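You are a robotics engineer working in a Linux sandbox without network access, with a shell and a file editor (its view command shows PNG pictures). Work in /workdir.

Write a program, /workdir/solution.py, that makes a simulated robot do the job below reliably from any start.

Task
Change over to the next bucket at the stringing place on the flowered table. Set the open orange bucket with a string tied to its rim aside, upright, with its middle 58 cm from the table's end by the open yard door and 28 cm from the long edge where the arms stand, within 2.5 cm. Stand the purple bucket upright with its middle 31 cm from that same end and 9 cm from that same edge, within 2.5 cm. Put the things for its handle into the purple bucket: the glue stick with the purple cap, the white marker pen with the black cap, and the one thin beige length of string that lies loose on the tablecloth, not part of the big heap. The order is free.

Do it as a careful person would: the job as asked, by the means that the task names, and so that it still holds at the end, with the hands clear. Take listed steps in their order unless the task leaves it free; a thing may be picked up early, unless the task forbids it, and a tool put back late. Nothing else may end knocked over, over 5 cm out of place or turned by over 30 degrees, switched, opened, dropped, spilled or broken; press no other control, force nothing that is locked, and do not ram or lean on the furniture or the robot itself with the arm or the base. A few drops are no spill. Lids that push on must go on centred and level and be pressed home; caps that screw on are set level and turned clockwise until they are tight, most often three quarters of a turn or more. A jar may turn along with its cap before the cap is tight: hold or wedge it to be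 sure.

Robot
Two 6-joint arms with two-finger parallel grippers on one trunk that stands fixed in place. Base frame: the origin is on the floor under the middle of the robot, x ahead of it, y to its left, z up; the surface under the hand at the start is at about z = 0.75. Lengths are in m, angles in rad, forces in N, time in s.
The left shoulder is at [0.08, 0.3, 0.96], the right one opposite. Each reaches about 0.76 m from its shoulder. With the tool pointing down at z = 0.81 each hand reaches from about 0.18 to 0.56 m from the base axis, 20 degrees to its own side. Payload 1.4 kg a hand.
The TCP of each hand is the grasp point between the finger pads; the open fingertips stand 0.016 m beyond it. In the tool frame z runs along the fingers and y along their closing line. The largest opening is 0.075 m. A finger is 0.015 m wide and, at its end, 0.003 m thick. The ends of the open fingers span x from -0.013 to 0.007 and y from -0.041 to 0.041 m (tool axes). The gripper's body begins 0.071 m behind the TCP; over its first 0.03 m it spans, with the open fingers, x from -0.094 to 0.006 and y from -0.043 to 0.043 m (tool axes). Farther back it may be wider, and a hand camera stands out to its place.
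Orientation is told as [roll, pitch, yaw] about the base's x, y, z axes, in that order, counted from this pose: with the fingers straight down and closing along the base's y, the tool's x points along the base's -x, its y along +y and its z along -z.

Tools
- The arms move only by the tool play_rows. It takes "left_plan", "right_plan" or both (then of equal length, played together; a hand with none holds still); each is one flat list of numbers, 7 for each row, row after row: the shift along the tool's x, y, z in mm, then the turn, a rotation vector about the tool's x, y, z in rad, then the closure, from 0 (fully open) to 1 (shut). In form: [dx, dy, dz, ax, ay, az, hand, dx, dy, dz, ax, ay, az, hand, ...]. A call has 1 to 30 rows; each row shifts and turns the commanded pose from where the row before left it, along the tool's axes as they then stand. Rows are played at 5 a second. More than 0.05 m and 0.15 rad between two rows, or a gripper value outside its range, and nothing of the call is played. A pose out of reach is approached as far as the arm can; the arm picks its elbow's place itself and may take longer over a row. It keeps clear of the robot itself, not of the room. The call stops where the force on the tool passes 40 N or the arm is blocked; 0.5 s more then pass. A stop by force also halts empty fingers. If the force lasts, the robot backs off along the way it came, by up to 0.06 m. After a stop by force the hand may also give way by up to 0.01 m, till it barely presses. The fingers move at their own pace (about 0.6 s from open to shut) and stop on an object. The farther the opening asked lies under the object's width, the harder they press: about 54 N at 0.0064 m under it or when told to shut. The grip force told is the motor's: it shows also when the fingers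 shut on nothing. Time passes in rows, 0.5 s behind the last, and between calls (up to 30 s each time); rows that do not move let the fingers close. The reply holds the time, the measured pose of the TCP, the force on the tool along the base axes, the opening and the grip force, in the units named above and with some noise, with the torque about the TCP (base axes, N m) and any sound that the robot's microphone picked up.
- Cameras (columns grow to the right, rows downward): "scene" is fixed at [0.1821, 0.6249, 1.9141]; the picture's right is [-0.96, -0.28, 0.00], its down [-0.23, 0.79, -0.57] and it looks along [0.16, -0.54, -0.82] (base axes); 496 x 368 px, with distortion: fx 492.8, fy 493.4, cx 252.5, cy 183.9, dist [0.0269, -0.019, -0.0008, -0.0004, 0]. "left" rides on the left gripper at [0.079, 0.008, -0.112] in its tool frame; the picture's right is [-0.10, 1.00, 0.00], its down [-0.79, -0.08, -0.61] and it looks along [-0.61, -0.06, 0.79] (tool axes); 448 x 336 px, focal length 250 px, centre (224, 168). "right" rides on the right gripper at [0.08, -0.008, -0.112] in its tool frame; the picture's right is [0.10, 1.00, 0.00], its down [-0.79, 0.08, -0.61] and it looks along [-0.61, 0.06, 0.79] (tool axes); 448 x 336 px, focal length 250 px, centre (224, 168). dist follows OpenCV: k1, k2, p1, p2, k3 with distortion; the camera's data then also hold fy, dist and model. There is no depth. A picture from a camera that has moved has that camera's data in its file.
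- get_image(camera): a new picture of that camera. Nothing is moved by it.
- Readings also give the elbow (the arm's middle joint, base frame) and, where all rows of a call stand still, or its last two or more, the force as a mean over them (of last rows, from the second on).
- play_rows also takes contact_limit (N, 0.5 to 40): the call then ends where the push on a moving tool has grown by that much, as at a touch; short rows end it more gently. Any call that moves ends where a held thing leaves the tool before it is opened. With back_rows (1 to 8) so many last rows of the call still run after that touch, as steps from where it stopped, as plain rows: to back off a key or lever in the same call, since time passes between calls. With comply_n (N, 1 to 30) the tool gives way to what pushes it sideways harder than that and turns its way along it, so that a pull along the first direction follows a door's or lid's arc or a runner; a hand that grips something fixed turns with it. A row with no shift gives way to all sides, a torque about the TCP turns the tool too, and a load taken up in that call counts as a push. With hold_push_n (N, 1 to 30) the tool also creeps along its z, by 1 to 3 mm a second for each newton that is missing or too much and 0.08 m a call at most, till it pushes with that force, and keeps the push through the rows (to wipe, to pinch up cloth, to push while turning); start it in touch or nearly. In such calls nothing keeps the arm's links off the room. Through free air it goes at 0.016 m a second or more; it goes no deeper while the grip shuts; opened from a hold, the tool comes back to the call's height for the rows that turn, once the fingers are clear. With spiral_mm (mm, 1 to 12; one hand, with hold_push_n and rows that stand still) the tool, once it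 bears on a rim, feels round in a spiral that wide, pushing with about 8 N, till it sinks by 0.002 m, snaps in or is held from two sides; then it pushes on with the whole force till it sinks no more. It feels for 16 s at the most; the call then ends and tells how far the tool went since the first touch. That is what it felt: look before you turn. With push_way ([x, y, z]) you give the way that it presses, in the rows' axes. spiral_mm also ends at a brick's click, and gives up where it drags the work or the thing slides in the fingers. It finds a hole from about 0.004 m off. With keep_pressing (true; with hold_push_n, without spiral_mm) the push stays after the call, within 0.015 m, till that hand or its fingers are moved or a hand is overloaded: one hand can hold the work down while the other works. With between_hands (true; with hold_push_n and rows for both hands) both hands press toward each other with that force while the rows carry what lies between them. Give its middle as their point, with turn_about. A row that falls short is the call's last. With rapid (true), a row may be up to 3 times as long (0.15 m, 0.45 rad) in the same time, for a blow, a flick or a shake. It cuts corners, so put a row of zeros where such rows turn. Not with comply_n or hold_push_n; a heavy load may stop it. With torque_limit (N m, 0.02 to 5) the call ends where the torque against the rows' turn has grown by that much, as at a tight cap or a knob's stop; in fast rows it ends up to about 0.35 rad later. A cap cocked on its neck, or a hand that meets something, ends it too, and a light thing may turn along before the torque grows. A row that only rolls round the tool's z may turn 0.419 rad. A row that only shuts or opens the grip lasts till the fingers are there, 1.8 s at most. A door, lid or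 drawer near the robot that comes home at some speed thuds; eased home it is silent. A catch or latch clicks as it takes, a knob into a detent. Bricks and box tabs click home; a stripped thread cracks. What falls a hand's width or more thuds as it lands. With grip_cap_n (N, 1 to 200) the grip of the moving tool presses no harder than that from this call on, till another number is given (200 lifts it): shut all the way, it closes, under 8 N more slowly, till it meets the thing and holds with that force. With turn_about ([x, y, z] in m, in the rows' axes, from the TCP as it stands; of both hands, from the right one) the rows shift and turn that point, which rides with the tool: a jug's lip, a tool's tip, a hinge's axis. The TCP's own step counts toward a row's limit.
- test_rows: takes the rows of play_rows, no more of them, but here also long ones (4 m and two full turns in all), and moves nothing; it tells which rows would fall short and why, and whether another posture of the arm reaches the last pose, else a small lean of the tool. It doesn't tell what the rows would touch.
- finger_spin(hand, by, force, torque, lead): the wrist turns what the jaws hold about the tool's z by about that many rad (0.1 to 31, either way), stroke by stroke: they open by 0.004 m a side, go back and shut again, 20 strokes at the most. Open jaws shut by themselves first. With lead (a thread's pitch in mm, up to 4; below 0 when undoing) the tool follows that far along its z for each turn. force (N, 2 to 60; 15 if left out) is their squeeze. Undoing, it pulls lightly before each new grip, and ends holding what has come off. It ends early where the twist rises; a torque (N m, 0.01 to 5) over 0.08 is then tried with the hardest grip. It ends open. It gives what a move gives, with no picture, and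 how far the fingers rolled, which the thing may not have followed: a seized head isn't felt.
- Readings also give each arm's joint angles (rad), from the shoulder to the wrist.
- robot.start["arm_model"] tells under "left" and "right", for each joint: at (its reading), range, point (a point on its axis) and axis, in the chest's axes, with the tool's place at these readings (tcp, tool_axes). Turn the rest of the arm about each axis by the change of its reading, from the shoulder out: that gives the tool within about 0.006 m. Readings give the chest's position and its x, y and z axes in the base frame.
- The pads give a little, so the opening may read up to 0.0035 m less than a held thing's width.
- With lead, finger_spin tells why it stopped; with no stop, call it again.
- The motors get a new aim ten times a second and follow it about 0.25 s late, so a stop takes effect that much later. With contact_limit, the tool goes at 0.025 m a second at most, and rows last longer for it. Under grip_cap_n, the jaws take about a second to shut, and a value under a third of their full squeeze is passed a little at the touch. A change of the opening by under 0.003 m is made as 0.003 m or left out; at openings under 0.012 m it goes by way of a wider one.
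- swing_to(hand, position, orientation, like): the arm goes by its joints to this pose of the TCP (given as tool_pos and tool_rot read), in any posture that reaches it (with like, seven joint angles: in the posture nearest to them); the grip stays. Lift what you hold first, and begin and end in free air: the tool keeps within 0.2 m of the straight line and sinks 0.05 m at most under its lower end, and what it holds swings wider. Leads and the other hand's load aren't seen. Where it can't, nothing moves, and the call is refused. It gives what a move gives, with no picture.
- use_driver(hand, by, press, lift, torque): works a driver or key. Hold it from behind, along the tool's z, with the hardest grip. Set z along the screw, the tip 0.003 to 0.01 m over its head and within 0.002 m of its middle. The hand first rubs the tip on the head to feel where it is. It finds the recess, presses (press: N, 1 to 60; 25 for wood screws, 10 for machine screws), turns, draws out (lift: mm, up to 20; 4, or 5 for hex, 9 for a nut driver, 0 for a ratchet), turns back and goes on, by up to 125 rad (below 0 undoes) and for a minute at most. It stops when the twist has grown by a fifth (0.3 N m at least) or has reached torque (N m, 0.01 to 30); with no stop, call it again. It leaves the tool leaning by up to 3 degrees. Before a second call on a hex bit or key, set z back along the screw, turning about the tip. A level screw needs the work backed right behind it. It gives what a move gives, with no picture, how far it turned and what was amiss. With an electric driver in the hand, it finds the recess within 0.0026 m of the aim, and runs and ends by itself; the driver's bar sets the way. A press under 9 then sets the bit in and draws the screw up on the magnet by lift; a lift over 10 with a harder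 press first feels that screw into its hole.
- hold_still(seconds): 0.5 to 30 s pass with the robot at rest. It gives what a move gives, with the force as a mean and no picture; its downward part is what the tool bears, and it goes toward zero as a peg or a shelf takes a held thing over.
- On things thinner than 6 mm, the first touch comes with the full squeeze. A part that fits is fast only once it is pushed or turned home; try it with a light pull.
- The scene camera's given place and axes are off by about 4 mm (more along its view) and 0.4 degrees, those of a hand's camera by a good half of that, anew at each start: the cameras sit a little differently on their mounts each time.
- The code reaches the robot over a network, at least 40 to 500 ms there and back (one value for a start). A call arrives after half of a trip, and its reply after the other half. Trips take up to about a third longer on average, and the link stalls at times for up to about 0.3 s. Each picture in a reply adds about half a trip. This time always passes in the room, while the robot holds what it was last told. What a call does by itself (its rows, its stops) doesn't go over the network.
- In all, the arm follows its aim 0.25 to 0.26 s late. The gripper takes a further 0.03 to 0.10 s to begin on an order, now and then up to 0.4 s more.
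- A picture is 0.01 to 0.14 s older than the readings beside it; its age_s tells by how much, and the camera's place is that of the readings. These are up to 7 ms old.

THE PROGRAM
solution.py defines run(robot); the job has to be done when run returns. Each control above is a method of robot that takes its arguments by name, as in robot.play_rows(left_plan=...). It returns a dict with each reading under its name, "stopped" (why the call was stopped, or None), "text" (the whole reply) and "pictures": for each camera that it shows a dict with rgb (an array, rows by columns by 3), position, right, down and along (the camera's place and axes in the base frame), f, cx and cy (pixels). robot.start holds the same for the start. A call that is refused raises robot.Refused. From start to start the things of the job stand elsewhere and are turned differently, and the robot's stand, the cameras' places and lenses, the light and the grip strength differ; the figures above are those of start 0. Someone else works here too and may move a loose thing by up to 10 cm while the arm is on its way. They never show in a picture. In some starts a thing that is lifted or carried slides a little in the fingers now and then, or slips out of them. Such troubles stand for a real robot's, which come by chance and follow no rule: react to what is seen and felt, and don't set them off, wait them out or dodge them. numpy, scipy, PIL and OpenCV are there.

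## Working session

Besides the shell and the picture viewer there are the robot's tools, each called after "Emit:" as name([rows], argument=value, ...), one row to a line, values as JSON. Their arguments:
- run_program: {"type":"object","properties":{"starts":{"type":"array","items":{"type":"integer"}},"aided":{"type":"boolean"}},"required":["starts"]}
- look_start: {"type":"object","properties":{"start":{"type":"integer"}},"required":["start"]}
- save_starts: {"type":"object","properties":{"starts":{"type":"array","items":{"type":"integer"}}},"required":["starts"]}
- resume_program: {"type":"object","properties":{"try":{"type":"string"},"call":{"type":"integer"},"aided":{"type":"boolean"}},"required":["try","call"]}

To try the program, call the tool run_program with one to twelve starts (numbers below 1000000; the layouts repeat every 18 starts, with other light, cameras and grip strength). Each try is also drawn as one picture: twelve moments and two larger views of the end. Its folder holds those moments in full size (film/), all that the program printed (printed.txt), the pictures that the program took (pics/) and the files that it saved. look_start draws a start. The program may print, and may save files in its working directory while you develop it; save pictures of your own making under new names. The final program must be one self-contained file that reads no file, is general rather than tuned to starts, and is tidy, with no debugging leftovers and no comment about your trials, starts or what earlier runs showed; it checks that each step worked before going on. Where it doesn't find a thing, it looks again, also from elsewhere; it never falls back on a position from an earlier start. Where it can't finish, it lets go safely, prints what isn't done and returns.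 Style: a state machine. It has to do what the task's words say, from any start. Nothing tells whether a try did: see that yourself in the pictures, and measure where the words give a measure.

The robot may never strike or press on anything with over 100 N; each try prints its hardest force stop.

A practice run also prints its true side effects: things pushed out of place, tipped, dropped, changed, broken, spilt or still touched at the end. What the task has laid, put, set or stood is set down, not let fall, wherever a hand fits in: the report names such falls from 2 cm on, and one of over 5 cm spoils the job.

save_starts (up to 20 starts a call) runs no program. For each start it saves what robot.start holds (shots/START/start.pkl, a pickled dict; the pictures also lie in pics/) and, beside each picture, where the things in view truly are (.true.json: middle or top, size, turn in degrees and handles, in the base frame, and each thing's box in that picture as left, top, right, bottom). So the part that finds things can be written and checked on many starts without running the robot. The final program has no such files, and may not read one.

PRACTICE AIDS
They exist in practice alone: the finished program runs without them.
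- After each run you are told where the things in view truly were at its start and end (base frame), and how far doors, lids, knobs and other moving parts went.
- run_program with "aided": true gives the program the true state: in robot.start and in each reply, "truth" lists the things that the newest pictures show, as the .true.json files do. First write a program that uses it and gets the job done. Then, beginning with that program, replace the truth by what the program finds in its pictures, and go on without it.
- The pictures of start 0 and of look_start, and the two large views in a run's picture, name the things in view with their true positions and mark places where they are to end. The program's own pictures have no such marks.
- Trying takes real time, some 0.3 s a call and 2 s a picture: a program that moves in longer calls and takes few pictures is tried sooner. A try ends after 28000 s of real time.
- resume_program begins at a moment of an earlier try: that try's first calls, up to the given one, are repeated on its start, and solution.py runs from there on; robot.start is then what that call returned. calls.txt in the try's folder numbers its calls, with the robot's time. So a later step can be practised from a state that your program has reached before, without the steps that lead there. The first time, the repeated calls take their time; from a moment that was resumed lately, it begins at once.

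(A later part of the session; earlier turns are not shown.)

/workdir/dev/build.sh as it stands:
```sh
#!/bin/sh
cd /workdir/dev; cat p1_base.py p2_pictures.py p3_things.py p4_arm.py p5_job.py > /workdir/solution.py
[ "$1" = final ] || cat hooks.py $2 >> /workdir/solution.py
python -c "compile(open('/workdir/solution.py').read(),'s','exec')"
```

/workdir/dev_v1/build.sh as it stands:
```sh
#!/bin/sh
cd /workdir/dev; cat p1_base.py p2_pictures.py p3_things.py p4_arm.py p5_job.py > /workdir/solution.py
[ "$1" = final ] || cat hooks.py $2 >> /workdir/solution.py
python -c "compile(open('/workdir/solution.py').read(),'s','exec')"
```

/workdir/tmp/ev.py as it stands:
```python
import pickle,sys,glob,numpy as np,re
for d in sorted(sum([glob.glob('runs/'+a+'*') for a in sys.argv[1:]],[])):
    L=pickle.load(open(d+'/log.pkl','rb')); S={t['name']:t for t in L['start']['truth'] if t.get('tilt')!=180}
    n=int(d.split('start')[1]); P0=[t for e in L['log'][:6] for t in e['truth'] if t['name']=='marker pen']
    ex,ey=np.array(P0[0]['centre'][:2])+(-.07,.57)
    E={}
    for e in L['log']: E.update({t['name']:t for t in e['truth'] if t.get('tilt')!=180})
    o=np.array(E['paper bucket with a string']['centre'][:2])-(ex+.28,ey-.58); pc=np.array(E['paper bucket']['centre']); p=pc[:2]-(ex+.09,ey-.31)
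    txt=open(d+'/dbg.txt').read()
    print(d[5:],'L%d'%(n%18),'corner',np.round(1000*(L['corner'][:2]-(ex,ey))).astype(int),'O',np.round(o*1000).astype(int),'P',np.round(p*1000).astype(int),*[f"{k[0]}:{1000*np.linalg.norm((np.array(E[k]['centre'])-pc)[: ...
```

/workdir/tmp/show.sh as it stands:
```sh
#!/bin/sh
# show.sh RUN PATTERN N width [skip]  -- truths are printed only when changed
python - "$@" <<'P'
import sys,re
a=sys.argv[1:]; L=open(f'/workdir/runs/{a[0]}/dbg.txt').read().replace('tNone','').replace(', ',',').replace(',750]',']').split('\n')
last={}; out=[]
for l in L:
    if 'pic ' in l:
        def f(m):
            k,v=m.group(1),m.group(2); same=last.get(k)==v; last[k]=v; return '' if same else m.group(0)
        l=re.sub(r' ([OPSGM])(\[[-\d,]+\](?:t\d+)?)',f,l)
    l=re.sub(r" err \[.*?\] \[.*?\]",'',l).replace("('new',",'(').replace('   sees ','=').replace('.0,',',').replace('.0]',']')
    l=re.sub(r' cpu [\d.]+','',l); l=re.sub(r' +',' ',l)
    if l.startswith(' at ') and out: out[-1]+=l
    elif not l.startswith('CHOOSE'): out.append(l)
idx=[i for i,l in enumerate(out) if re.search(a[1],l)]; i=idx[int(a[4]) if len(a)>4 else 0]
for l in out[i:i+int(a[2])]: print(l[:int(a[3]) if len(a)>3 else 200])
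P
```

Emit:
run_program(starts=[46,47,48,49,50,51,52,54], aided=true)

```text
start 46: the program ran to its end; ended at 424 s after 256 calls; force stops 0; side effects: none; picture: runs/021_start46/film.png
truly, at the start (base frame, m): paper bucket with a string middle [0.315, 0.01, 0.826], turned -66.0 degrees; work table top [0.5, -0.19, 0.75], turned -90.0 degrees; paper bucket middle [0.49, 0.05, 0.825], turned -90.0 degrees; glue stick middle [0.218, -0.2, 0.798], turned 66.0 degrees; marker pen middle [0.281, -0.129, 0.759], turned 180.0 degrees; stray string middle [0.287, 0.321, 0.751]; string offcut middle [0.401, -0.31, 0.791]; bundle string middle [0.355, -0.274, 0.781]; bundle string middle [0.359, -0.271, 0.779]; bundle string middle [0.361, -0.268, 0.779]; bundle string middle [0.351, -0.277, 0.779]; bundle string middle [0.347, -0.283, 0.78]; bundle string middle [0.351, -0.273, 0.78]; bundle string middle [0.359, -0.266, 0.779]; bundle string middle [0.353, -0.277, 0.778]; bundle string middle [0.364, -0.266, 0.777]
truly, at the end (base frame, m): paper bucket with a string middle [0.48, -0.145, 0.826], turned -105.0 degrees; paper bucket middle [0.288, 0.124, 0.825], turned -68.0 degrees; glue stick middle [0.269, 0.123, 0.807], turned 67.0 degrees; marker pen middle [0.289, 0.125, 0.779], turned -87.0 degrees; stray string middle [0.303, 0.093, 0.764]; string offcut middle [0.262, -0.403, 0.782]; long loose string middle [0.352, -0.414, 0.803]; string heap middle [0.354, -0.412, 0.773]; string offcut middle [0.276, -0.313, 0.766]; tumbler middle [0.29, -0.73, 0.796], turned -90.0 degrees; string offcut middle [0.401, -0.31, 0.791]; bundle string middle [0.344, -0.285, 0.78]; bundle string middle [0.346, -0.284, 0.779]; bundle string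 middle [0.34, -0.282, 0.778]; bundle string middle [0.346, -0.282, 0.78]; bundle string middle [0.342, -0.276, 0.779]
GRIP_ITEM: the right arm was stopped: stopped in row 6 (right hand): the held thing left the tool; the commanded pose is now the measured one
The job is done.

start 47: the program ran to its end; ended at 393 s after 183 calls; force stops 0; side effects: none; picture: runs/021_start47/film.png
truly, at the start (base frame, m): paper bucket with a string middle [0.415, -0.04, 0.826], turned -66.0 degrees; work table top [0.6, -0.24, 0.75], turned -90.0 degrees; paper bucket middle [0.59, 0.0, 0.825], turned -90.0 degrees; glue stick middle [0.367, -0.235, 0.798], turned -98.0 degrees; marker pen middle [0.37, -0.18, 0.759], turned 0.0 degrees; stray string middle [0.387, 0.271, 0.751]; bundle string middle [0.443, -0.327, 0.779]; bundle string middle [0.448, -0.326, 0.78]; bundle string middle [0.441, -0.332, 0.778]; bundle string middle [0.445, -0.335, 0.78]; bundle string middle [0.451, -0.323, 0.78]; bundle string middle [0.447, -0.333, 0.78]; bundle string middle [0.451, -0.327, 0.779]; bundle string middle [0.455, -0.324, 0.781]; bundle string middle [0.447, -0.335, 0.779]; bundle string middle [0.449, -0.326, 0.777]
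truly, at the end (base frame, m): paper bucket with a string middle [0.578, -0.188, 0.826], turned -91.0 degrees; paper bucket middle [0.39, 0.083, 0.825], turned -70.0 degrees; glue stick middle [0.37, 0.088, 0.807], turned -34.0 degrees; marker pen middle [0.417, 0.051, 0.822], turned 118.0 degrees; stray string middle [0.415, 0.101, 0.768]; string offcut middle [0.362, -0.453, 0.782]; long loose string middle [0.452, -0.464, 0.803]; string offcut middle [0.376, -0.363, 0.766]; string heap middle [0.454, -0.462, 0.773]; bundle string middle [0.445, -0.335, 0.78]; bundle string middle [0.441, -0.332, 0.778]; bundle string middle [0.447, -0.335, 0.779]; bundle string middle [0.447, -0.333, 0.78]; bundle string middle [0.443, -0.327, 0.779]; bundle string middle [0.448, -0.326, 0.78]; bundle string middle [0.451, -0.327, 0.779]
The job is done.

start 48: the program ran to its end; ended at 397 s after 222 calls; force stops 0; side effects: none; picture: runs/021_start48/film.png
truly, at the start (base frame, m): paper bucket with a string middle [0.365, -0.09, 0.826], turned -66.0 degrees; work table top [0.55, -0.29, 0.75], turned -90.0 degrees; paper bucket middle [0.54, -0.05, 0.825], turned -90.0 degrees; glue stick middle [0.292, -0.302, 0.798], turned 155.0 degrees; marker pen middle [0.32, -0.23, 0.759], turned 0.0 degrees; stray string middle [0.337, 0.221, 0.751]; bundle string middle [0.409, -0.366, 0.779]; bundle string middle [0.411, -0.368, 0.779]; bundle string middle [0.414, -0.366, 0.777]; bundle string middle [0.41, -0.367, 0.777]; bundle string middle [0.401, -0.373, 0.78]; bundle string middle [0.409, -0.371, 0.779]; bundle string middle [0.405, -0.374, 0.781]; bundle string middle [0.404, -0.372, 0.779]; bundle string middle [0.405, -0.371, 0.777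]; bundle string middle [0.398, -0.376, 0.78]
truly, at the end (base frame, m): paper bucket with a string middle [0.526, -0.24, 0.826], turned -93.0 degrees; paper bucket middle [0.337, 0.028, 0.825], turned -68.0 degrees; glue stick middle [0.325, 0.042, 0.807], turned -169.0 degrees; marker pen middle [0.342, 0.025, 0.78], turned 51.0 degrees; stray string middle [0.351, -0.004, 0.763]; string offcut middle [0.312, -0.503, 0.782]; long loose string middle [0.402, -0.514, 0.803]; string offcut middle [0.326, -0.413, 0.766]; string heap middle [0.404, -0.512, 0.773]; bundle string middle [0.395, -0.385, 0.78]; bundle string middle [0.391, -0.382, 0.778]; bundle string middle [0.397, -0.385, 0.779]; bundle string middle [0.397, -0.383, 0.78]; bundle string middle [0.393, -0.377, 0.779]; bundle string middle [0.398, -0.376, 0.78]; bundle string middle [0.401, -0.377, 0.779]
REACH_ITEM: the marker pen is not where it was seen
The job is done.

start 49: the program ran to its end; ended at 525 s after 269 calls; force stops 0; side effects: none; picture: runs/021_start49/film.png
truly, at the start (base frame, m): paper bucket with a string middle [0.365, 0.01, 0.826], turned -66.0 degrees; work table top [0.55, -0.19, 0.75], turned -90.0 degrees; paper bucket middle [0.54, 0.05, 0.825], turned -90.0 degrees; glue stick middle [0.262, -0.205, 0.798], turned 159.0 degrees; marker pen middle [0.32, -0.13, 0.759], turned 0.0 degrees; stray string middle [0.337, 0.321, 0.751]; bundle string middle [0.395, -0.285, 0.78]; bundle string middle [0.397, -0.283, 0.78]; bundle string middle [0.397, -0.285, 0.779]; bundle string middle [0.398, -0.276, 0.78]; bundle string middle [0.405, -0.274, 0.781]; bundle string middle [0.401, -0.277, 0.779]; bundle string middle [0.393, -0.277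, 0.779]; bundle string middle [0.401, -0.273, 0.78]; bundle string middle [0.391, -0.282, 0.778]; string offcut middle [0.451, -0.31, 0.791]
truly, at the end (base frame, m): paper bucket with a string middle [0.529, -0.136, 0.826], turned -101.0 degrees; work table top [0.55, -0.19, 0.75], turned -90.0 degrees; paper bucket middle [0.338, 0.131, 0.825], turned -97.0 degrees; glue stick middle [0.336, 0.106, 0.807], turned -53.0 degrees; marker pen middle [0.339, 0.13, 0.78], turned -6.0 degrees; stray string middle [0.301, 0.129, 0.76]; string offcut middle [0.312, -0.403, 0.782]; long loose string middle [0.402, -0.414, 0.803]; string heap middle [0.404, -0.412, 0.773]; string offcut middle [0.326, -0.313, 0.766]; tumbler middle [0.34, -0.73, 0.796], turned -90.0 degrees; bundle string middle [0.395, -0.285, 0.78]; bundle string middle [0.397, -0.285, 0.779]; bundle string middle [0.391, -0.282, 0.778]; bundle string middle [0.397, -0.283, 0.78]; bundle string middle [0.393, -0.277, 0.779]
GRIP_ITEM: the loose string still lies on the table
The job is done.

start 50: the program ran to its end; ended at 551 s after 242 calls; force stops 0; side effects: none; picture: runs/021_start50/film.png
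truly, at the start (base frame, m): paper bucket with a string middle [0.365, 0.01, 0.826], turned -66.0 degrees; work table top [0.55, -0.19, 0.75], turned -90.0 degrees; paper bucket middle [0.54, 0.05, 0.825], turned -90.0 degrees; glue stick middle [0.299, -0.176, 0.798], turned -173.0 degrees; marker pen middle [0.32, -0.13, 0.759], turned 0.0 degrees; stray string middle [0.337, 0.321, 0.751]; bundle string middle [0.395, -0.285, 0.78]; bundle string middle [0.397, -0.283, 0.78]; bundle string middle [0.398, -0.276, 0.78]; bundle string middle [0.397, -0.285, 0.779]; bundle string middle [0.405, -0.274, 0.781]; bundle string middle [0.401, -0.277, 0.779]; bundle string middle [0.393, -0.277, 0.779]; bundle string middle [0.401, -0.273, 0.78]; bundle string middle [0.391, -0.282, 0.778]; string offcut middle [0.451, -0.31, 0.791]
truly, at the end (base frame, m): paper bucket with a string middle [0.526, -0.143, 0.826], turned -126.0 degrees; paper bucket middle [0.335, 0.131, 0.825], turned -95.0 degrees; glue stick middle [0.305, 0.116, 0.807], turned -85.0 degrees; marker pen middle [0.336, 0.132, 0.78], turned 108.0 degrees; stray string middle [0.345, 0.141, 0.76]; string offcut middle [0.312, -0.403, 0.782]; long loose string middle [0.402, -0.414, 0.803]; string heap middle [0.404, -0.412, 0.773]; string offcut middle [0.326, -0.313, 0.766]; tumbler middle [0.34, -0.73, 0.796], turned -90.0 degrees; bundle string middle [0.395, -0.285, 0.78]; bundle string middle [0.397, -0.285, 0.779]; bundle string middle [0.391, -0.282, 0.778]; bundle string middle [0.397, -0.283, 0.78]; bundle string middle [0.393, -0.277, 0.779]; bundle string middle [0.398, -0.276, 0.78]
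GRIP_ITEM: the right arm was stopped: stopped in row 6 (right hand): the held thing left the tool; the commanded pose is now the measured one
The job is done.

start 51: the program ran to its end; ended at 382 s after 219 calls; force stops 0; side effects: none; picture: runs/021_start51/film.png
truly, at the start (base frame, m): paper bucket with a string middle [0.365, -0.04, 0.826], turned -66.0 degrees; work table top [0.55, -0.24, 0.75], turned -90.0 degrees; paper bucket middle [0.54, 0.0, 0.825], turned -90.0 degrees; glue stick middle [0.282, -0.258, 0.798], turned 45.0 degrees; marker pen middle [0.32, -0.18, 0.759], turned 0.0 degrees; stray string middle [0.337, 0.271, 0.751]; bundle string middle [0.405, -0.324, 0.781]; bundle string middle [0.401, -0.323, 0.78]; bundle string middle [0.398, -0.326, 0.78]; bundle string middle [0.409, -0.316, 0.779]; bundle string middle [0.411, -0.318, 0.779]; bundle string middle [0.409, -0.321, 0.779]; bundle string middle [0.401, -0.327, 0.779]; bundle string middle [0.404, -0.322, 0.779]; bundle string middle [0.393, -0.327, 0.779]; bundle string middle [0.397, -0.333, 0.78]
truly, at the end (base frame, m): paper bucket with a string middle [0.529, -0.186, 0.826], turned -94.0 degrees; paper bucket middle [0.34, 0.085, 0.825], turned -71.0 degrees; glue stick middle [0.315, 0.089, 0.808], turned 115.0 degrees; marker pen middle [0.342, 0.086, 0.78], turned 88.0 degrees; stray string middle [0.352, 0.062, 0.764]; string offcut middle [0.312, -0.453, 0.782]; long loose string middle [0.402, -0.464, 0.803]; string heap middle [0.404, -0.462, 0.773]; string offcut middle [0.326, -0.363, 0.766]; bundle string middle [0.395, -0.335, 0.78]; bundle string middle [0.391, -0.332, 0.778]; bundle string middle [0.397, -0.335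, 0.779]; bundle string middle [0.397, -0.333, 0.78]; bundle string middle [0.393, -0.327, 0.779]; bundle string middle [0.398, -0.326, 0.78]; bundle string middle [0.401, -0.327, 0.779]
The job is done.

start 52: the program ran to its end; ended at 456 s after 253 calls; force stops 0; side effects: none; picture: runs/021_start52/film.png
truly, at the start (base frame, m): paper bucket with a string middle [0.415, -0.09, 0.826], turned -66.0 degrees; work table top [0.6, -0.29, 0.75], turned -90.0 degrees; paper bucket middle [0.59, -0.05, 0.825], turned -90.0 degrees; glue stick middle [0.359, -0.276, 0.798], turned -110.0 degrees; marker pen middle [0.37, -0.23, 0.759], turned 0.0 degrees; stray string middle [0.387, 0.221, 0.751]; bundle string middle [0.443, -0.377, 0.779]; bundle string middle [0.451, -0.373, 0.78]; bundle string middle [0.448, -0.376, 0.78]; bundle string middle [0.459, -0.366, 0.779]; bundle string middle [0.455, -0.374, 0.781]; bundle string middle [0.454, -0.372, 0.779]; string offcut middle [0.443, -0.326, 0.755]; bundle string middle [0.451, -0.377, 0.779]; bundle string middle [0.461, -0.368, 0.779]; bundle string middle [0.441, -0.382, 0.778]
truly, at the end (base frame, m): paper bucket with a string middle [0.579, -0.239, 0.826], turned -103.0 degrees; paper bucket middle [0.39, 0.028, 0.825], turned -72.0 degrees; glue stick middle [0.372, 0.038, 0.807], turned -37.0 degrees; marker pen middle [0.393, 0.027, 0.78], turned 60.0 degrees; stray string middle [0.397, -0.002, 0.76]; string offcut middle [0.362, -0.503, 0.782]; string offcut middle [0.376, -0.413, 0.766]; long loose string middle [0.452, -0.514, 0.803]; string heap middle [0.454, -0.512, 0.773]; bundle string middle [0.445, -0.385, 0.78]; bundle string middle [0.441, -0.382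, 0.778]; bundle string middle [0.447, -0.385, 0.779]; bundle string middle [0.447, -0.383, 0.78]; bundle string middle [0.443, -0.377, 0.779]; bundle string middle [0.448, -0.376, 0.78]; bundle string middle [0.451, -0.377, 0.779]
The job is done.

start 54: the program ran to its end; ended at 427 s after 241 calls; force stops 0; side effects: none; picture: runs/021_start54/film.png
truly, at the start (base frame, m): paper bucket with a string middle [0.4, -0.092, 0.826], turned -94.0 degrees; work table top [0.6, -0.29, 0.75], turned -90.0 degrees; paper bucket middle [0.59, -0.05, 0.825], turned -90.0 degrees; glue stick middle [0.374, -0.281, 0.798], turned 112.0 degrees; marker pen middle [0.37, -0.23, 0.759], turned 0.0 degrees; stray string middle [0.387, 0.221, 0.751]; bundle string middle [0.451, -0.373, 0.78]; bundle string middle [0.443, -0.377, 0.779]; bundle string middle [0.448, -0.376, 0.78]; bundle string middle [0.459, -0.366, 0.779]; string offcut middle [0.443, -0.326, 0.755]; bundle string middle [0.455, -0.374, 0.781]; bundle string middle [0.454, -0.372, 0.779]; bundle string middle [0.461, -0.368, 0.779]; bundle string middle [0.451, -0.377, 0.779]; bundle string middle [0.455, -0.371, 0.777]
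truly, at the end (base frame, m): paper bucket with a string middle [0.579, -0.238, 0.826], turned -125.0 degrees; paper bucket middle [0.392, 0.034, 0.825], turned -68.0 degrees; glue stick middle [0.369, 0.034, 0.807], turned -157.0 degrees; marker pen middle [0.394, 0.035, 0.78], turned 91.0 degrees; stray string middle [0.361, 0.03, 0.759]; string offcut middle [0.362, -0.503, 0.782]; string offcut middle [0.376, -0.413, 0.766]; long loose string middle [0.452, -0.514, 0.803]; string heap middle [0.454, -0.512, 0.773]; bundle string middle [0.445, -0.385, 0.78]; bundle string middle [0.441, -0.382, 0.778]; bundle string middle [0.447, -0.385, 0.779]; bundle string middle [0.447, -0.383, 0.78]; bundle string middle [0.443, -0.377, 0.779]; bundle string middle [0.448, -0.376, 0.78]; bundle string middle [0.451, -0.377, 0.779]
The job is done.
```

```bash
cd /workdir && sh dev/build.sh dev && sh tmp/show.sh 021_start46 "held thing left" 12 170; grep -h -B7 "stop: " runs/021_start50/dbg.txt | cut -c1-170
```

```text
 stop: stopped in row 6 (right hand): the held thing left the tool None
 gap 0.0
 !! GRIP_ITEM: the right arm was stopped: stopped in row 6 (right hand): the held thing left the tool; the commanded pose is now the measured one
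RECOVER marker pen t 246.4
 pic 19 scene M[278,-131,759]t18
=po| O[551,-221] P[284,127] S[272,305] M[274,-125,759] G-
FIND_ITEM marker pen t 253.2
 pic 20 right at [275,-153,958] [-75,-14.7,0.1] ([0,-1,0],0.2)
=| O[551,-221] P[284,127] S[272,305] M[270,-127,759] G-
REACH_ITEM marker pen t 259.3
 pic 21 right at [320,-127,866] [-1.5,-14.8,0.1] ([0,0,0],0.1)
=| O[551,-221] P[284,127] S[272,305] M[271,-127,759] G-
   at [361, -136, 871] [-0.4, -14.6, 0.4] err [-9, -9, 4] [-0.5, -0.9, 2.4] ('new', [1, 1, 0], 0.2)
   sees |    O[608,-256,750] P[321,127,750] S- M[308,-137,759] G- cpu 8.5
   plan 1.43 right ([359, -136, 766], [1.0, -15.0, 0.0])
GRIP_ITEM marker pen t 403.2
   play 151 right off [4, 2, 18] 0.9 aim [363, -129, 751] [-0.9, -16.8, -0.1] 
   feel 5 at [359, -135, 771] 24/2.3 14/1.7 8/0.9 6/2.8 6/4.7 5/6.4
   play 152 right off [4, 3, 18] 1.2 aim [363, -129, 751] [-0.9, -16.8, -0.1] 
  stop: stopped in row 6 (right hand): the held thing left the tool None
```

Emit:
run_program(starts=[55,56,57,58,59,60,61,62,63,70,71,72], aided=true)

```text
start 55: the program ran to its end; ended at 513 s after 273 calls; force stops 0; side effects: none; picture: runs/022_start55/film.png
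truly, at the start (base frame, m): paper bucket with a string middle [0.295, 0.01, 0.826], turned 177.0 degrees; work table top [0.5, -0.19, 0.75], turned -90.0 degrees; paper bucket middle [0.49, 0.05, 0.825], turned -90.0 degrees; glue stick middle [0.263, -0.231, 0.798], turned 174.0 degrees; marker pen middle [0.27, -0.13, 0.759], turned 0.0 degrees; stray string middle [0.287, 0.321, 0.751]; string offcut middle [0.401, -0.31, 0.791]; bundle string middle [0.355, -0.274, 0.781]; bundle string middle [0.359, -0.271, 0.779]; bundle string middle [0.361, -0.268, 0.779]; bundle string middle [0.351, -0.277, 0.779]; bundle string middle [0.351, -0.273, 0.78]; bundle string middle [0.359, -0.266, 0.779]; bundle string middle [0.347, -0.283, 0.78]; bundle string middle [0.364, -0.266, 0.777]; bundle string middle [0.353, -0.277, 0.778]
truly, at the end (base frame, m): paper bucket with a string middle [0.478, -0.144, 0.826], turned 143.0 degrees; work table top [0.5, -0.19, 0.75], turned -90.0 degrees; paper bucket middle [0.295, 0.129, 0.825], turned -72.0 degrees; glue stick middle [0.269, 0.099, 0.807], turned -64.0 degrees; marker pen middle [0.296, 0.128, 0.78], turned 3.0 degrees; stray string middle [0.313, 0.155, 0.76]; string offcut middle [0.262, -0.403, 0.782]; long loose string middle [0.352, -0.414, 0.803]; string heap middle [0.354, -0.412, 0.773]; string offcut middle [0.276, -0.313, 0.766]; tumbler middle [0.29, -0.73, 0.796], turned -90.0 degrees; bundle string middle [0.345, -0.285, 0.78]; string offcut middle [0.401, -0.31, 0.791]; bundle string middle [0.347, -0.285, 0.779]; bundle string middle [0.347, -0.283, 0.78]; bundle string middle [0.341, -0.282, 0.778]
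GRIP_ITEM: the loose string still lies on the table
The job is done.

start 56: the program ran to its end; ended at 468 s after 247 calls; force stops 0; side effects: none; picture: runs/022_start56/film.png
truly, at the start (base frame, m): paper bucket with a string middle [0.415, -0.04, 0.826], turned -66.0 degrees; work table top [0.6, -0.24, 0.75], turned -90.0 degrees; paper bucket middle [0.59, 0.0, 0.825], turned -90.0 degrees; glue stick middle [0.355, -0.25, 0.798], turned -126.0 degrees; marker pen middle [0.37, -0.18, 0.759], turned 0.0 degrees; stray string middle [0.387, 0.271, 0.751]; bundle string middle [0.443, -0.327, 0.779]; bundle string middle [0.448, -0.326, 0.78]; bundle string middle [0.451, -0.323, 0.78]; bundle string middle [0.441, -0.332, 0.778]; bundle string middle [0.445, -0.335, 0.78]; bundle string middle [0.447, -0.333, 0.78]; bundle string middle [0.451, -0.327, 0.779]; bundle string middle [0.455, -0.324, 0.781]; bundle string middle [0.449, -0.326, 0.777]; bundle string middle [0.447, -0.335, 0.779]
truly, at the end (base frame, m): paper bucket with a string middle [0.579, -0.189, 0.826], turned -90.0 degrees; paper bucket middle [0.391, 0.078, 0.825], turned -69.0 degrees; glue stick middle [0.364, 0.096, 0.772], turned -32.0 degrees; marker pen middle [0.393, 0.076, 0.78], turned 73.0 degrees; stray string middle [0.399, 0.121, 0.763]; string offcut middle [0.362, -0.453, 0.782]; long loose string middle [0.452, -0.464, 0.803]; string offcut middle [0.376, -0.363, 0.766]; string heap middle [0.454, -0.462, 0.773]; bundle string middle [0.445, -0.335, 0.78]; bundle string middle [0.441, -0.332, 0.778]; bundle string middle [0.447, -0.335, 0.779]; bundle string middle [0.447, -0.333, 0.78]; bundle string middle [0.443, -0.327,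 0.779]; bundle string middle [0.448, -0.326, 0.78]; bundle string middle [0.451, -0.327, 0.779]
The job is done.

start 57: the program ran to its end; ended at 536 s after 266 calls; force stops 0; side effects: none; picture: runs/022_start57/film.png
truly, at the start (base frame, m): paper bucket with a string middle [0.315, 0.01, 0.826], turned -66.0 degrees; work table top [0.5, -0.19, 0.75], turned -90.0 degrees; paper bucket middle [0.49, 0.05, 0.825], turned -90.0 degrees; glue stick middle [0.282, -0.235, 0.798], turned 49.0 degrees; marker pen middle [0.27, -0.13, 0.759], turned 0.0 degrees; stray string middle [0.287, 0.321, 0.751]; string offcut middle [0.401, -0.31, 0.791]; bundle string middle [0.355, -0.274, 0.781]; bundle string middle [0.359, -0.271, 0.779]; bundle string middle [0.361, -0.268, 0.779]; bundle string middle [0.351, -0.277, 0.779]; bundle string middle [0.359, -0.266, 0.779]; bundle string middle [0.364, -0.266, 0.777]; bundle string middle [0.351, -0.273, 0.78]; bundle string middle [0.347, -0.283, 0.78]; bundle string middle [0.353, -0.277, 0.778]
truly, at the end (base frame, m): paper bucket with a string middle [0.48, -0.143, 0.826], turned -105.0 degrees; work table top [0.5, -0.19, 0.75], turned -90.0 degrees; paper bucket middle [0.292, 0.129, 0.825], turned -67.0 degrees; glue stick middle [0.295, 0.099, 0.807], turned -172.0 degrees; marker pen middle [0.293, 0.128, 0.78], turned 16.0 degrees; stray string middle [0.295, 0.159, 0.759]; string offcut middle [0.262, -0.403, 0.782]; long loose string middle [0.352, -0.414, 0.803]; string heap middle [0.354, -0.412, 0.773]; string offcut middle [0.276, -0.313, 0.766]; tumbler middle [0.29, -0.73, 0.796], turned -90.0 degrees; string offcut middle [0.401, -0.31, 0.791]; bundle string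 middle [0.345, -0.285, 0.78]; bundle string middle [0.347, -0.285, 0.779]; bundle string middle [0.347, -0.283, 0.78]; bundle string middle [0.341, -0.282, 0.778]
GRIP_ITEM: the loose string still lies on the table
The job is done.

start 58: the program ran to its end; ended at 432 s after 230 calls; force stops 0; side effects: none; picture: runs/022_start58/film.png
truly, at the start (base frame, m): paper bucket with a string middle [0.415, 0.01, 0.826], turned -66.0 degrees; work table top [0.6, -0.19, 0.75], turned -90.0 degrees; paper bucket middle [0.59, 0.05, 0.825], turned -90.0 degrees; glue stick middle [0.379, -0.171, 0.798], turned -123.0 degrees; marker pen middle [0.37, -0.13, 0.759], turned 0.0 degrees; stray string middle [0.387, 0.321, 0.751]; bundle string middle [0.445, -0.285, 0.78]; bundle string middle [0.441, -0.282, 0.778]; bundle string middle [0.443, -0.277, 0.779]; bundle string middle [0.447, -0.283, 0.78]; bundle string middle [0.447, -0.285, 0.779]; bundle string middle [0.448, -0.276, 0.78]; bundle string middle [0.451, -0.277, 0.779]; bundle string middle [0.451, -0.273, 0.78]; bundle string middle [0.449, -0.276, 0.777]; bundle string middle [0.455, -0.274, 0.781]
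truly, at the end (base frame, m): paper bucket with a string middle [0.577, -0.138, 0.826], turned -91.0 degrees; paper bucket middle [0.389, 0.128, 0.825], turned -94.0 degrees; glue stick middle [0.371, 0.156, 0.771], turned 123.0 degrees; marker pen middle [0.39, 0.127, 0.781], turned 46.0 degrees; stray string middle [0.395, 0.099, 0.76]; string offcut middle [0.362, -0.403, 0.782]; long loose string middle [0.452, -0.414, 0.803]; string heap middle [0.454, -0.412, 0.773]; string offcut middle [0.376, -0.313, 0.766]; tumbler middle [0.39, -0.73, 0.796], turned -90.0 degrees; bundle string middle [0.445, -0.285, 0.78]; bundle string middle [0.441, -0.282, 0.778]; bundle string middle [0.447, -0.285, 0.779]; bundle string middle [0.447, -0.283, 0.78]; bundle string middle [0.443, -0.277, 0.779]; bundle string middle [0.448, -0.276, 0.78]
The job is done.

start 59: the program ran to its end; ended at 578 s after 308 calls; force stops 0; side effects: none; picture: runs/022_start59/film.png
truly, at the start (base frame, m): paper bucket with a string middle [0.365, -0.04, 0.826], turned -66.0 degrees; work table top [0.55, -0.24, 0.75], turned -90.0 degrees; paper bucket middle [0.54, 0.0, 0.825], turned -90.0 degrees; glue stick middle [0.33, -0.251, 0.798], turned -29.0 degrees; marker pen middle [0.32, -0.18, 0.759], turned 0.0 degrees; stray string middle [0.337, 0.271, 0.751]; bundle string middle [0.405, -0.324, 0.781]; bundle string middle [0.401, -0.323, 0.78]; bundle string middle [0.398, -0.326, 0.78]; bundle string middle [0.409, -0.316, 0.779]; bundle string middle [0.411, -0.318, 0.779]; bundle string middle [0.409, -0.321, 0.779]; bundle string middle [0.401, -0.327, 0.779]; bundle string middle [0.404, -0.322, 0.779]; bundle string middle [0.393, -0.327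, 0.779]; bundle string middle [0.397, -0.333, 0.78]
truly, at the end (base frame, m): paper bucket with a string middle [0.532, -0.187, 0.826], turned -124.0 degrees; paper bucket middle [0.34, 0.088, 0.825], turned -67.0 degrees; glue stick middle [0.323, 0.069, 0.807], turned 37.0 degrees; marker pen middle [0.341, 0.089, 0.781], turned -3.0 degrees; stray string middle [0.322, 0.077, 0.76]; string offcut middle [0.312, -0.453, 0.782]; long loose string middle [0.402, -0.464, 0.803]; string heap middle [0.404, -0.462, 0.773]; string offcut middle [0.326, -0.363, 0.766]; bundle string middle [0.395, -0.335, 0.78]; bundle string middle [0.391, -0.332, 0.778]; bundle string middle [0.397, -0.335, 0.779]; bundle string middle [0.397, -0.333, 0.78]; bundle string middle [0.393, -0.327, 0.779]; bundle string middle [0.398, -0.326, 0.78]; bundle string middle [0.401, -0.327, 0.779]
STOW_ITEM: the glue stick met something above the floor of the bucket
STOW_ITEM: the glue stick met something above the floor of the bucket
The job is done.

start 60: the program ran to its end; ended at 451 s after 254 calls; force stops 0; side effects: none; picture: runs/022_start60/film.png
truly, at the start (base frame, m): paper bucket with a string middle [0.387, -0.05, 0.826], turned 102.0 degrees; work table top [0.6, -0.24, 0.75], turned -90.0 degrees; paper bucket middle [0.59, 0.0, 0.825], turned -90.0 degrees; glue stick middle [0.362, -0.227, 0.798], turned 110.0 degrees; marker pen middle [0.37, -0.18, 0.759], turned 0.0 degrees; stray string middle [0.387, 0.271, 0.751]; bundle string middle [0.443, -0.327, 0.779]; bundle string middle [0.448, -0.326, 0.78]; bundle string middle [0.451, -0.323, 0.78]; bundle string middle [0.441, -0.332, 0.778]; bundle string middle [0.445, -0.335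, 0.78]; bundle string middle [0.447, -0.333, 0.78]; bundle string middle [0.451, -0.327, 0.779]; bundle string middle [0.455, -0.324, 0.781]; bundle string middle [0.449, -0.326, 0.777]; bundle string middle [0.447, -0.335, 0.779]
truly, at the end (base frame, m): paper bucket with a string middle [0.572, -0.18, 0.826], turned 86.0 degrees; paper bucket middle [0.394, 0.087, 0.825], turned -71.0 degrees; glue stick middle [0.366, 0.097, 0.807], turned 173.0 degrees; marker pen middle [0.397, 0.086, 0.781], turned 82.0 degrees; stray string middle [0.387, 0.075, 0.76]; string offcut middle [0.362, -0.453, 0.782]; long loose string middle [0.452, -0.464, 0.803]; string offcut middle [0.376, -0.363, 0.766]; string heap middle [0.454, -0.462, 0.773]; bundle string middle [0.445, -0.335, 0.78]; bundle string middle [0.441, -0.332, 0.778]; bundle string middle [0.447, -0.335, 0.779]; bundle string middle [0.447, -0.333, 0.78]; bundle string middle [0.443, -0.327, 0.779]; bundle string middle [0.448, -0.326, 0.78]; bundle string middle [0.451, -0.327, 0.779]
The job is done.

start 61: the program ran to its end; ended at 393 s after 217 calls; force stops 0; side effects: none; picture: runs/022_start61/film.png
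truly, at the start (base frame, m): paper bucket with a string middle [0.365, -0.09, 0.826], turned -66.0 degrees; work table top [0.55, -0.29, 0.75], turned -90.0 degrees; paper bucket middle [0.54, -0.05, 0.825], turned -90.0 degrees; glue stick middle [0.307, -0.308, 0.798], turned -134.0 degrees; marker pen middle [0.32, -0.23, 0.759], turned 0.0 degrees; stray string middle [0.337, 0.221, 0.751]; bundle string middle [0.409, -0.366, 0.779]; bundle string middle [0.411, -0.368, 0.779]; bundle string middle [0.414, -0.366, 0.777]; bundle string middle [0.401, -0.373, 0.78]; bundle string middle [0.41, -0.367, 0.777]; bundle string middle [0.409, -0.371, 0.779]; bundle string middle [0.405, -0.374, 0.781]; bundle string middle [0.404, -0.372, 0.779]; bundle string middle [0.398, -0.376, 0.78]; bundle string middle [0.405, -0.371, 0.777]
truly, at the end (base frame, m): paper bucket with a string middle [0.527, -0.239, 0.826], turned -94.0 degrees; work table top [0.55, -0.29, 0.75], turned -90.0 degrees; paper bucket middle [0.34, 0.032, 0.825], turned -69.0 degrees; glue stick middle [0.308, 0.008, 0.807], turned 169.0 degrees; marker pen middle [0.34, 0.03, 0.781], turned -9.0 degrees; stray string middle [0.313, 0.03, 0.76]; string offcut middle [0.312, -0.503, 0.782]; long loose string middle [0.402, -0.514, 0.803]; string offcut middle [0.326, -0.413, 0.766]; string heap middle [0.404, -0.512, 0.773]; bundle string middle [0.395, -0.385, 0.78]; bundle string middle [0.391, -0.382, 0.778]; bundle string middle [0.397, -0.385, 0.779]; bundle string middle [0.397, -0.383, 0.78]; bundle string middle [0.393, -0.377, 0.779]; bundle string middle [0.398, -0.376, 0.78]
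The job is done.

start 62: the program ran to its end; ended at 415 s after 222 calls; force stops 0; side effects: none; picture: runs/022_start62/film.png
truly, at the start (base frame, m): paper bucket with a string middle [0.346, -0.103, 0.826], turned 177.0 degrees; work table top [0.55, -0.29, 0.75], turned -90.0 degrees; paper bucket middle [0.54, -0.05, 0.825], turned -90.0 degrees; glue stick middle [0.273, -0.318, 0.798], turned 103.0 degrees; marker pen middle [0.32, -0.23, 0.759], turned 0.0 degrees; stray string middle [0.337, 0.221, 0.751]; bundle string middle [0.409, -0.366, 0.779]; bundle string middle [0.411, -0.368, 0.779]; bundle string middle [0.414, -0.366, 0.777]; bundle string middle [0.401, -0.373, 0.78]; bundle string middle [0.41, -0.367, 0.777]; bundle string middle [0.409, -0.371, 0.779]; bundle string middle [0.405, -0.374, 0.781]; string offcut middle [0.411, -0.307, 0.757]; bundle string middle [0.404, -0.372, 0.779]; bundle string middle [0.398, -0.376, 0.78]
truly, at the end (base frame, m): paper bucket with a string middle [0.528, -0.24, 0.826], turned 150.0 degrees; paper bucket middle [0.341, 0.03, 0.825], turned -68.0 degrees; glue stick middle [0.358, -0.004, 0.807], turned 123.0 degrees; marker pen middle [0.342, 0.03, 0.78], turned 46.0 degrees; stray string middle [0.302, 0.03, 0.761]; string offcut middle [0.312, -0.503, 0.782]; long loose string middle [0.402, -0.514, 0.803]; string offcut middle [0.326, -0.413, 0.766]; string heap middle [0.404, -0.512, 0.773]; bundle string middle [0.395, -0.385, 0.78]; bundle string middle [0.391, -0.382, 0.778]; bundle string middle [0.397, -0.385, 0.779]; bundle string middle [0.397, -0.383, 0.78]; bundle string middle [0.393, -0.377, 0.779]; bundle string middle [0.398, -0.376, 0.78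]; bundle string middle [0.401, -0.377, 0.779]
The job is done.

start 63: the program ran to its end; ended at 383 s after 206 calls; force stops 0; side effects: none; picture: runs/022_start63/film.png
truly, at the start (base frame, m): paper bucket with a string middle [0.365, -0.04, 0.826], turned -66.0 degrees; work table top [0.55, -0.24, 0.75], turned -90.0 degrees; paper bucket middle [0.54, 0.0, 0.825], turned -90.0 degrees; glue stick middle [0.271, -0.281, 0.798], turned 48.0 degrees; marker pen middle [0.32, -0.18, 0.759], turned 0.0 degrees; stray string middle [0.337, 0.271, 0.751]; bundle string middle [0.405, -0.324, 0.781]; bundle string middle [0.401, -0.323, 0.78]; bundle string middle [0.398, -0.326, 0.78]; bundle string middle [0.409, -0.316, 0.779]; bundle string middle [0.411, -0.318, 0.779]; bundle string middle [0.409, -0.321, 0.779]; bundle string middle [0.401, -0.327, 0.779]; bundle string middle [0.393, -0.327, 0.779]; bundle string middle [0.404, -0.322, 0.779]; bundle string middle [0.397, -0.333, 0.78]
truly, at the end (base frame, m): paper bucket with a string middle [0.525, -0.179, 0.826], turned -96.0 degrees; paper bucket middle [0.341, 0.089, 0.825], turned -71.0 degrees; glue stick middle [0.319, 0.057, 0.807], turned 178.0 degrees; marker pen middle [0.342, 0.088, 0.779], turned 11.0 degrees; stray string middle [0.326, 0.06, 0.761]; string offcut middle [0.312, -0.453, 0.782]; long loose string middle [0.402, -0.464, 0.803]; string heap middle [0.404, -0.462, 0.773]; string offcut middle [0.326, -0.363, 0.766]; bundle string middle [0.395, -0.335, 0.78]; bundle string middle [0.391, -0.332, 0.778]; bundle string middle [0.397, -0.335, 0.779]; bundle string middle [0.397, -0.333, 0.78]; bundle string middle [0.393, -0.327, 0.779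]; bundle string middle [0.398, -0.326, 0.78]; bundle string middle [0.401, -0.327, 0.779]
The job is done.

start 70: the program ran to its end; ended at 469 s after 252 calls; force stops 0; side effects: none; picture: runs/022_start70/film.png
truly, at the start (base frame, m): paper bucket with a string middle [0.415, -0.09, 0.826], turned -66.0 degrees; work table top [0.6, -0.29, 0.75], turned -90.0 degrees; paper bucket middle [0.59, -0.05, 0.825], turned -90.0 degrees; glue stick middle [0.359, -0.276, 0.798], turned -110.0 degrees; marker pen middle [0.37, -0.23, 0.759], turned 0.0 degrees; stray string middle [0.387, 0.221, 0.751]; bundle string middle [0.443, -0.377, 0.779]; bundle string middle [0.451, -0.373, 0.78]; bundle string middle [0.448, -0.376, 0.78]; bundle string middle [0.459, -0.366, 0.779]; bundle string middle [0.455, -0.374, 0.781]; bundle string middle [0.454, -0.372, 0.779]; string offcut middle [0.443, -0.326, 0.755]; bundle string middle [0.451, -0.377, 0.779]; bundle string middle [0.461, -0.368, 0.779]; bundle string middle [0.441, -0.382, 0.778]
truly, at the end (base frame, m): paper bucket with a string middle [0.576, -0.235, 0.826], turned -100.0 degrees; paper bucket middle [0.384, 0.028, 0.825], turned -70.0 degrees; glue stick middle [0.365, 0.027, 0.807], turned -39.0 degrees; marker pen middle [0.387, 0.029, 0.78], turned 91.0 degrees; string offcut middle [0.362, -0.503, 0.782]; string offcut middle [0.376, -0.413, 0.766]; long loose string middle [0.452, -0.514, 0.803]; string heap middle [0.454, -0.512, 0.773]; bundle string middle [0.445, -0.385, 0.78]; bundle string middle [0.441, -0.382, 0.778]; bundle string middle [0.447, -0.383, 0.78]; bundle string middle [0.447, -0.385, 0.779]; bundle string middle [0.443, -0.377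, 0.779]; bundle string middle [0.448, -0.376, 0.78]; bundle string middle [0.451, -0.377, 0.779]; bundle string middle [0.451, -0.373, 0.78]
The job is done.

start 71: the program ran to its end; ended at 352 s after 190 calls; force stops 0; side effects: none; picture: runs/022_start71/film.png
truly, at the start (base frame, m): paper bucket with a string middle [0.415, -0.04, 0.826], turned -66.0 degrees; work table top [0.6, -0.24, 0.75], turned -90.0 degrees; paper bucket middle [0.59, 0.0, 0.825], turned -90.0 degrees; glue stick middle [0.368, -0.291, 0.798], turned 14.0 degrees; marker pen middle [0.37, -0.18, 0.759], turned 0.0 degrees; stray string middle [0.387, 0.271, 0.751]; bundle string middle [0.443, -0.327, 0.779]; bundle string middle [0.448, -0.326, 0.78]; bundle string middle [0.441, -0.332, 0.778]; bundle string middle [0.451, -0.323, 0.78]; bundle string middle [0.445, -0.335, 0.78]; bundle string middle [0.447, -0.333, 0.78]; bundle string middle [0.451, -0.327, 0.779]; bundle string middle [0.455, -0.324, 0.781]; bundle string middle [0.447, -0.335, 0.779]; bundle string middle [0.449, -0.326, 0.777]
truly, at the end (base frame, m): paper bucket with a string middle [0.577, -0.19, 0.826], turned -90.0 degrees; paper bucket middle [0.385, 0.08, 0.825], turned -67.0 degrees; glue stick middle [0.337, 0.1, 0.808], turned 68.0 degrees; marker pen middle [0.387, 0.078, 0.78], turned 52.0 degrees; stray string middle [0.36, 0.057, 0.76]; string offcut middle [0.362, -0.453, 0.782]; long loose string middle [0.452, -0.464, 0.803]; string offcut middle [0.376, -0.363, 0.766]; string heap middle [0.454, -0.462, 0.773]; bundle string middle [0.445, -0.335, 0.78]; bundle string middle [0.441, -0.332, 0.778]; bundle string middle [0.447, -0.335, 0.779];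 bundle string middle [0.447, -0.333, 0.78]; bundle string middle [0.443, -0.327, 0.779]; bundle string middle [0.448, -0.326, 0.78]; bundle string middle [0.451, -0.327, 0.779]
The job is done.

start 72: the program ran to its end; ended at 452 s after 216 calls; force stops 0; side effects: none; picture: runs/022_start72/film.png
truly, at the start (base frame, m): paper bucket with a string middle [0.4, -0.092, 0.826], turned -94.0 degrees; work table top [0.6, -0.29, 0.75], turned -90.0 degrees; paper bucket middle [0.59, -0.05, 0.825], turned -90.0 degrees; glue stick middle [0.374, -0.281, 0.798], turned 112.0 degrees; marker pen middle [0.37, -0.23, 0.759], turned 0.0 degrees; stray string middle [0.387, 0.221, 0.751]; bundle string middle [0.451, -0.373, 0.78]; bundle string middle [0.443, -0.377, 0.779]; bundle string middle [0.448, -0.376, 0.78]; bundle string middle [0.459, -0.366, 0.779]; string offcut middle [0.443, -0.326, 0.755]; bundle string middle [0.455, -0.374, 0.781]; bundle string middle [0.454, -0.372, 0.779]; bundle string middle [0.461, -0.368, 0.779]; bundle string middle [0.451, -0.377, 0.779]; bundle string middle [0.455, -0.371, 0.777]
truly, at the end (base frame, m): paper bucket with a string middle [0.581, -0.242, 0.826], turned -119.0 degrees; paper bucket middle [0.383, 0.02, 0.825], turned -68.0 degrees; glue stick middle [0.36, -0.022, 0.807], turned 66.0 degrees; marker pen middle [0.383, 0.017, 0.78], turned -13.0 degrees; stray string middle [0.345, 0.034, 0.76]; string offcut middle [0.362, -0.503, 0.782]; string offcut middle [0.376, -0.413, 0.766]; long loose string middle [0.452, -0.514, 0.803]; string heap middle [0.454, -0.512, 0.773]; bundle string middle [0.445, -0.385, 0.78]; bundle string middle [0.441, -0.382, 0.778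]; bundle string middle [0.447, -0.385, 0.779]; bundle string middle [0.447, -0.383, 0.78]; bundle string middle [0.443, -0.377, 0.779]; bundle string middle [0.448, -0.376, 0.78]; bundle string middle [0.451, -0.377, 0.779]
The job is done.
```

```bash
cd /workdir && python tmp/ev.py 022; sh tmp/show.sh 022_start59 "STOW_ITEM marker" 62 180 | grep -v "play "; grep -n "CHECK_ITEM" -A1 runs/022_start70/dbg.txt | cut -c1-160
```

```text
022_start55 L1 corner [4 4] O [-2 -4] P [ 5 -1] s:32/760 m:1/780 g:40/807 moves 4 rel ['0.91', '0.57']
022_start56 L2 corner [7 5] O [-1  1] P [ 1 -2] s:44/763 m:3/780 g:32/772 moves 4 rel ['0.45', '1.62']
022_start57 L3 corner [-5  5] O [ 0 -3] P [ 2 -1] s:30/759 m:1/780 g:30/807 moves 4 rel ['0.89', '0.66']
022_start58 L4 corner [3 2] O [-3  2] P [-1 -2] s:30/760 m:1/781 g:33/771 moves 3 rel ['0.37', '3.22']
022_start59 L5 corner [-1  4] O [2 3] P [0 8] s:21/760 m:1/781 g:25/807 moves 4 rel ['0.86', '1.56', '1.56', '1.57']
022_start60 L6 corner [-1 -6] O [-8 10] P [4 7] s:14/760 m:3/781 g:30/807 moves 4 rel ['0.57', '1.38']
022_start61 L7 corner [5 1] O [-3  1] P [0 2] s:27/760 m:2/781 g:40/807 moves 3 rel ['0.9', '1.07']
022_start62 L8 corner [-2  3] O [-2  0] P [1 0] s:39/761 m:1/780 g:38/807 moves 3 rel ['1.43', '0.7']
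022_start63 L9 corner [-12  12] O [-5 11] P [1 9] s:33/761 m:1/779 g:39/807 moves 3 rel ['1.42', '0.63']
022_start70 L16 corner [-1 -8] O [-4  5] P [-6 -2] s:21/759 m:3/780 g:19/807 moves 4 rel ['0.51', '5.15']
022_start71 L17 corner [10 -7] O [-3  0] P [-5  0] s:34/760 m:3/780 g:52/808 moves 2 rel ['0.48', '2.55']
022_start72 L0 corner [-5 -1] O [ 1 -2] P [ -7 -10] s:40/760 m:3/780 g:48/807 moves 3 rel ['1.29', '1.41']
STOW_ITEM marker pen t 302.7
 feel 12 at [364,86,843] 25/1.2 13/1.3 13/4.0 12/6.1
 press 6.1 -> 6.0 friction 4.0 [368,87,838]
CHECK_ITEM marker pen t 322.5
 pic 20 right P[353,86,825]t0 M[354,87,781]t11 S[341,77,760] at [355,63,946] [-59.2,-14.6,-1.1] ([-2,2,-4],0.7)
=p|CHOOSE marker pen t 328.8
FIND_ITEM glue stick t 328.8
 pic 21 right at [333,-282,940] [-60.2,-15.5,-0.2] ([1,-1,1],0.3)
=| O[624,-254] P[345,86] S- M- G[325,-257,798]
REACH_ITEM glue stick t 333.8
 pic 22 right at [323,-256,890] [-60,14.5,-0.6] ([-2,-1,-1],0.1)
=| O[624,-254] P[345,86] S- M- G[328,-258,798]
 plan 0.29 right ([326,-256,833],[-60,15,0])
GRIP_ITEM glue stick t 340.4
 feel -5 at [330,-254,828] 40/-2.2 32/2.7 20/2.8 8/1.7 3/1.9 -1/2.1 -5/2.0
 gap 0.0235
CARRY_ITEM glue stick t 358.8
 pic 23 right G[358,93,980]t11 at [344,81,1020] [4.9,23.8,9.1] ([1,0,1],0.3)
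=p| plan 1.56 right ([350,83,1018],[4.8,23.3,9.2]) ([308,78,844],[7.8,15,0])
 gap 0.0235
STOW_ITEM glue stick t 374.3
 feel 26 at [307,79,870] 28/4.3 27/11.0 26/13.8
 !! STOW_ITEM: the glue stick met something above the floor of the bucket
RECOVER glue stick t 384.9
 O[624,-254] P[352,85] S- M- G-
CARRY_ITEM glue stick t 384.9
 CATCHUP [2,3,36] 2.4
 CATCHUP [-2,3,-49] 3.4
 pic 24 right P[354,87,825]t0 G[363,96,981]t11 M[355,88,780]t12 S[338,77,759] at [351,82,1022] [4.8,23.6,9.2] NOREG
=p| plan 1.56 right ([352,83,1018],[4.6,23.3,9.2]) ([310,77,844],[7.6,15,0])
 gap 0.0235
STOW_ITEM glue stick t 397.2
 feel 26 at [311,76,869] 28/2.6 27/8.1 26/13.1
 !! STOW_ITEM: the glue stick met something above the floor of the bucket
RECOVER glue stick t 406.6
 CATCHUP [3,-1,36] 1.4
 CATCHUP [1,4,-22] 0.1
 feel -1 at [327,-257,832] 51/-2.2 48/1.3 36/2.0 24/2.0 11/1.9 6/1.1 3/1.4 0/3.1 -1/6.4
 pic 25 scene G[330,-251,798]t0
=op| O[631,-251] P[354,87] S- M- G-
FIND_ITEM glue stick t 429.2
 pic 26 right at [328,-287,950] [-75.3,-14.1,0.4] ([1,-1,1],0.3)
=| O[631,-251] P[354,87] S- M- G[326,-256,798]
REACH_ITEM glue stick t 434.8
 pic 27 right at [321,-257,888] [-15.7,14.1,-0.3] ([-2,0,-1],0.1)
=| O[631,-251] P[354,87] S- M- G[328,-257,798]
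 plan 0.29 right ([325,-256,833],[-15,15,0])
GRIP_ITEM glue stick t 443.7
68:CHECK_ITEM loose string t 213.3
69-  pic 13 left O[578,-235,826]t0 P[383,29,825]t0 G[359,-276,798]t0 M[370,-230,759]t0 S[363,33,759]tNone
--
104:CHECK_ITEM glue stick t 303.4
105-  pic 21 right O[578,-235,826]t0 P[383,29,825]t0 G[368,27,807]t0 M[370,-230,759]t0 S[363,33,759]tNone
--
152:CHECK_ITEM marker pen t 416.3
153-  pic 29 right O[668,-254,826]t0 P[384,28,825]t0 G[365,27,807]t0 M[387,29,780]t11 S[363,32,759]tNone
```

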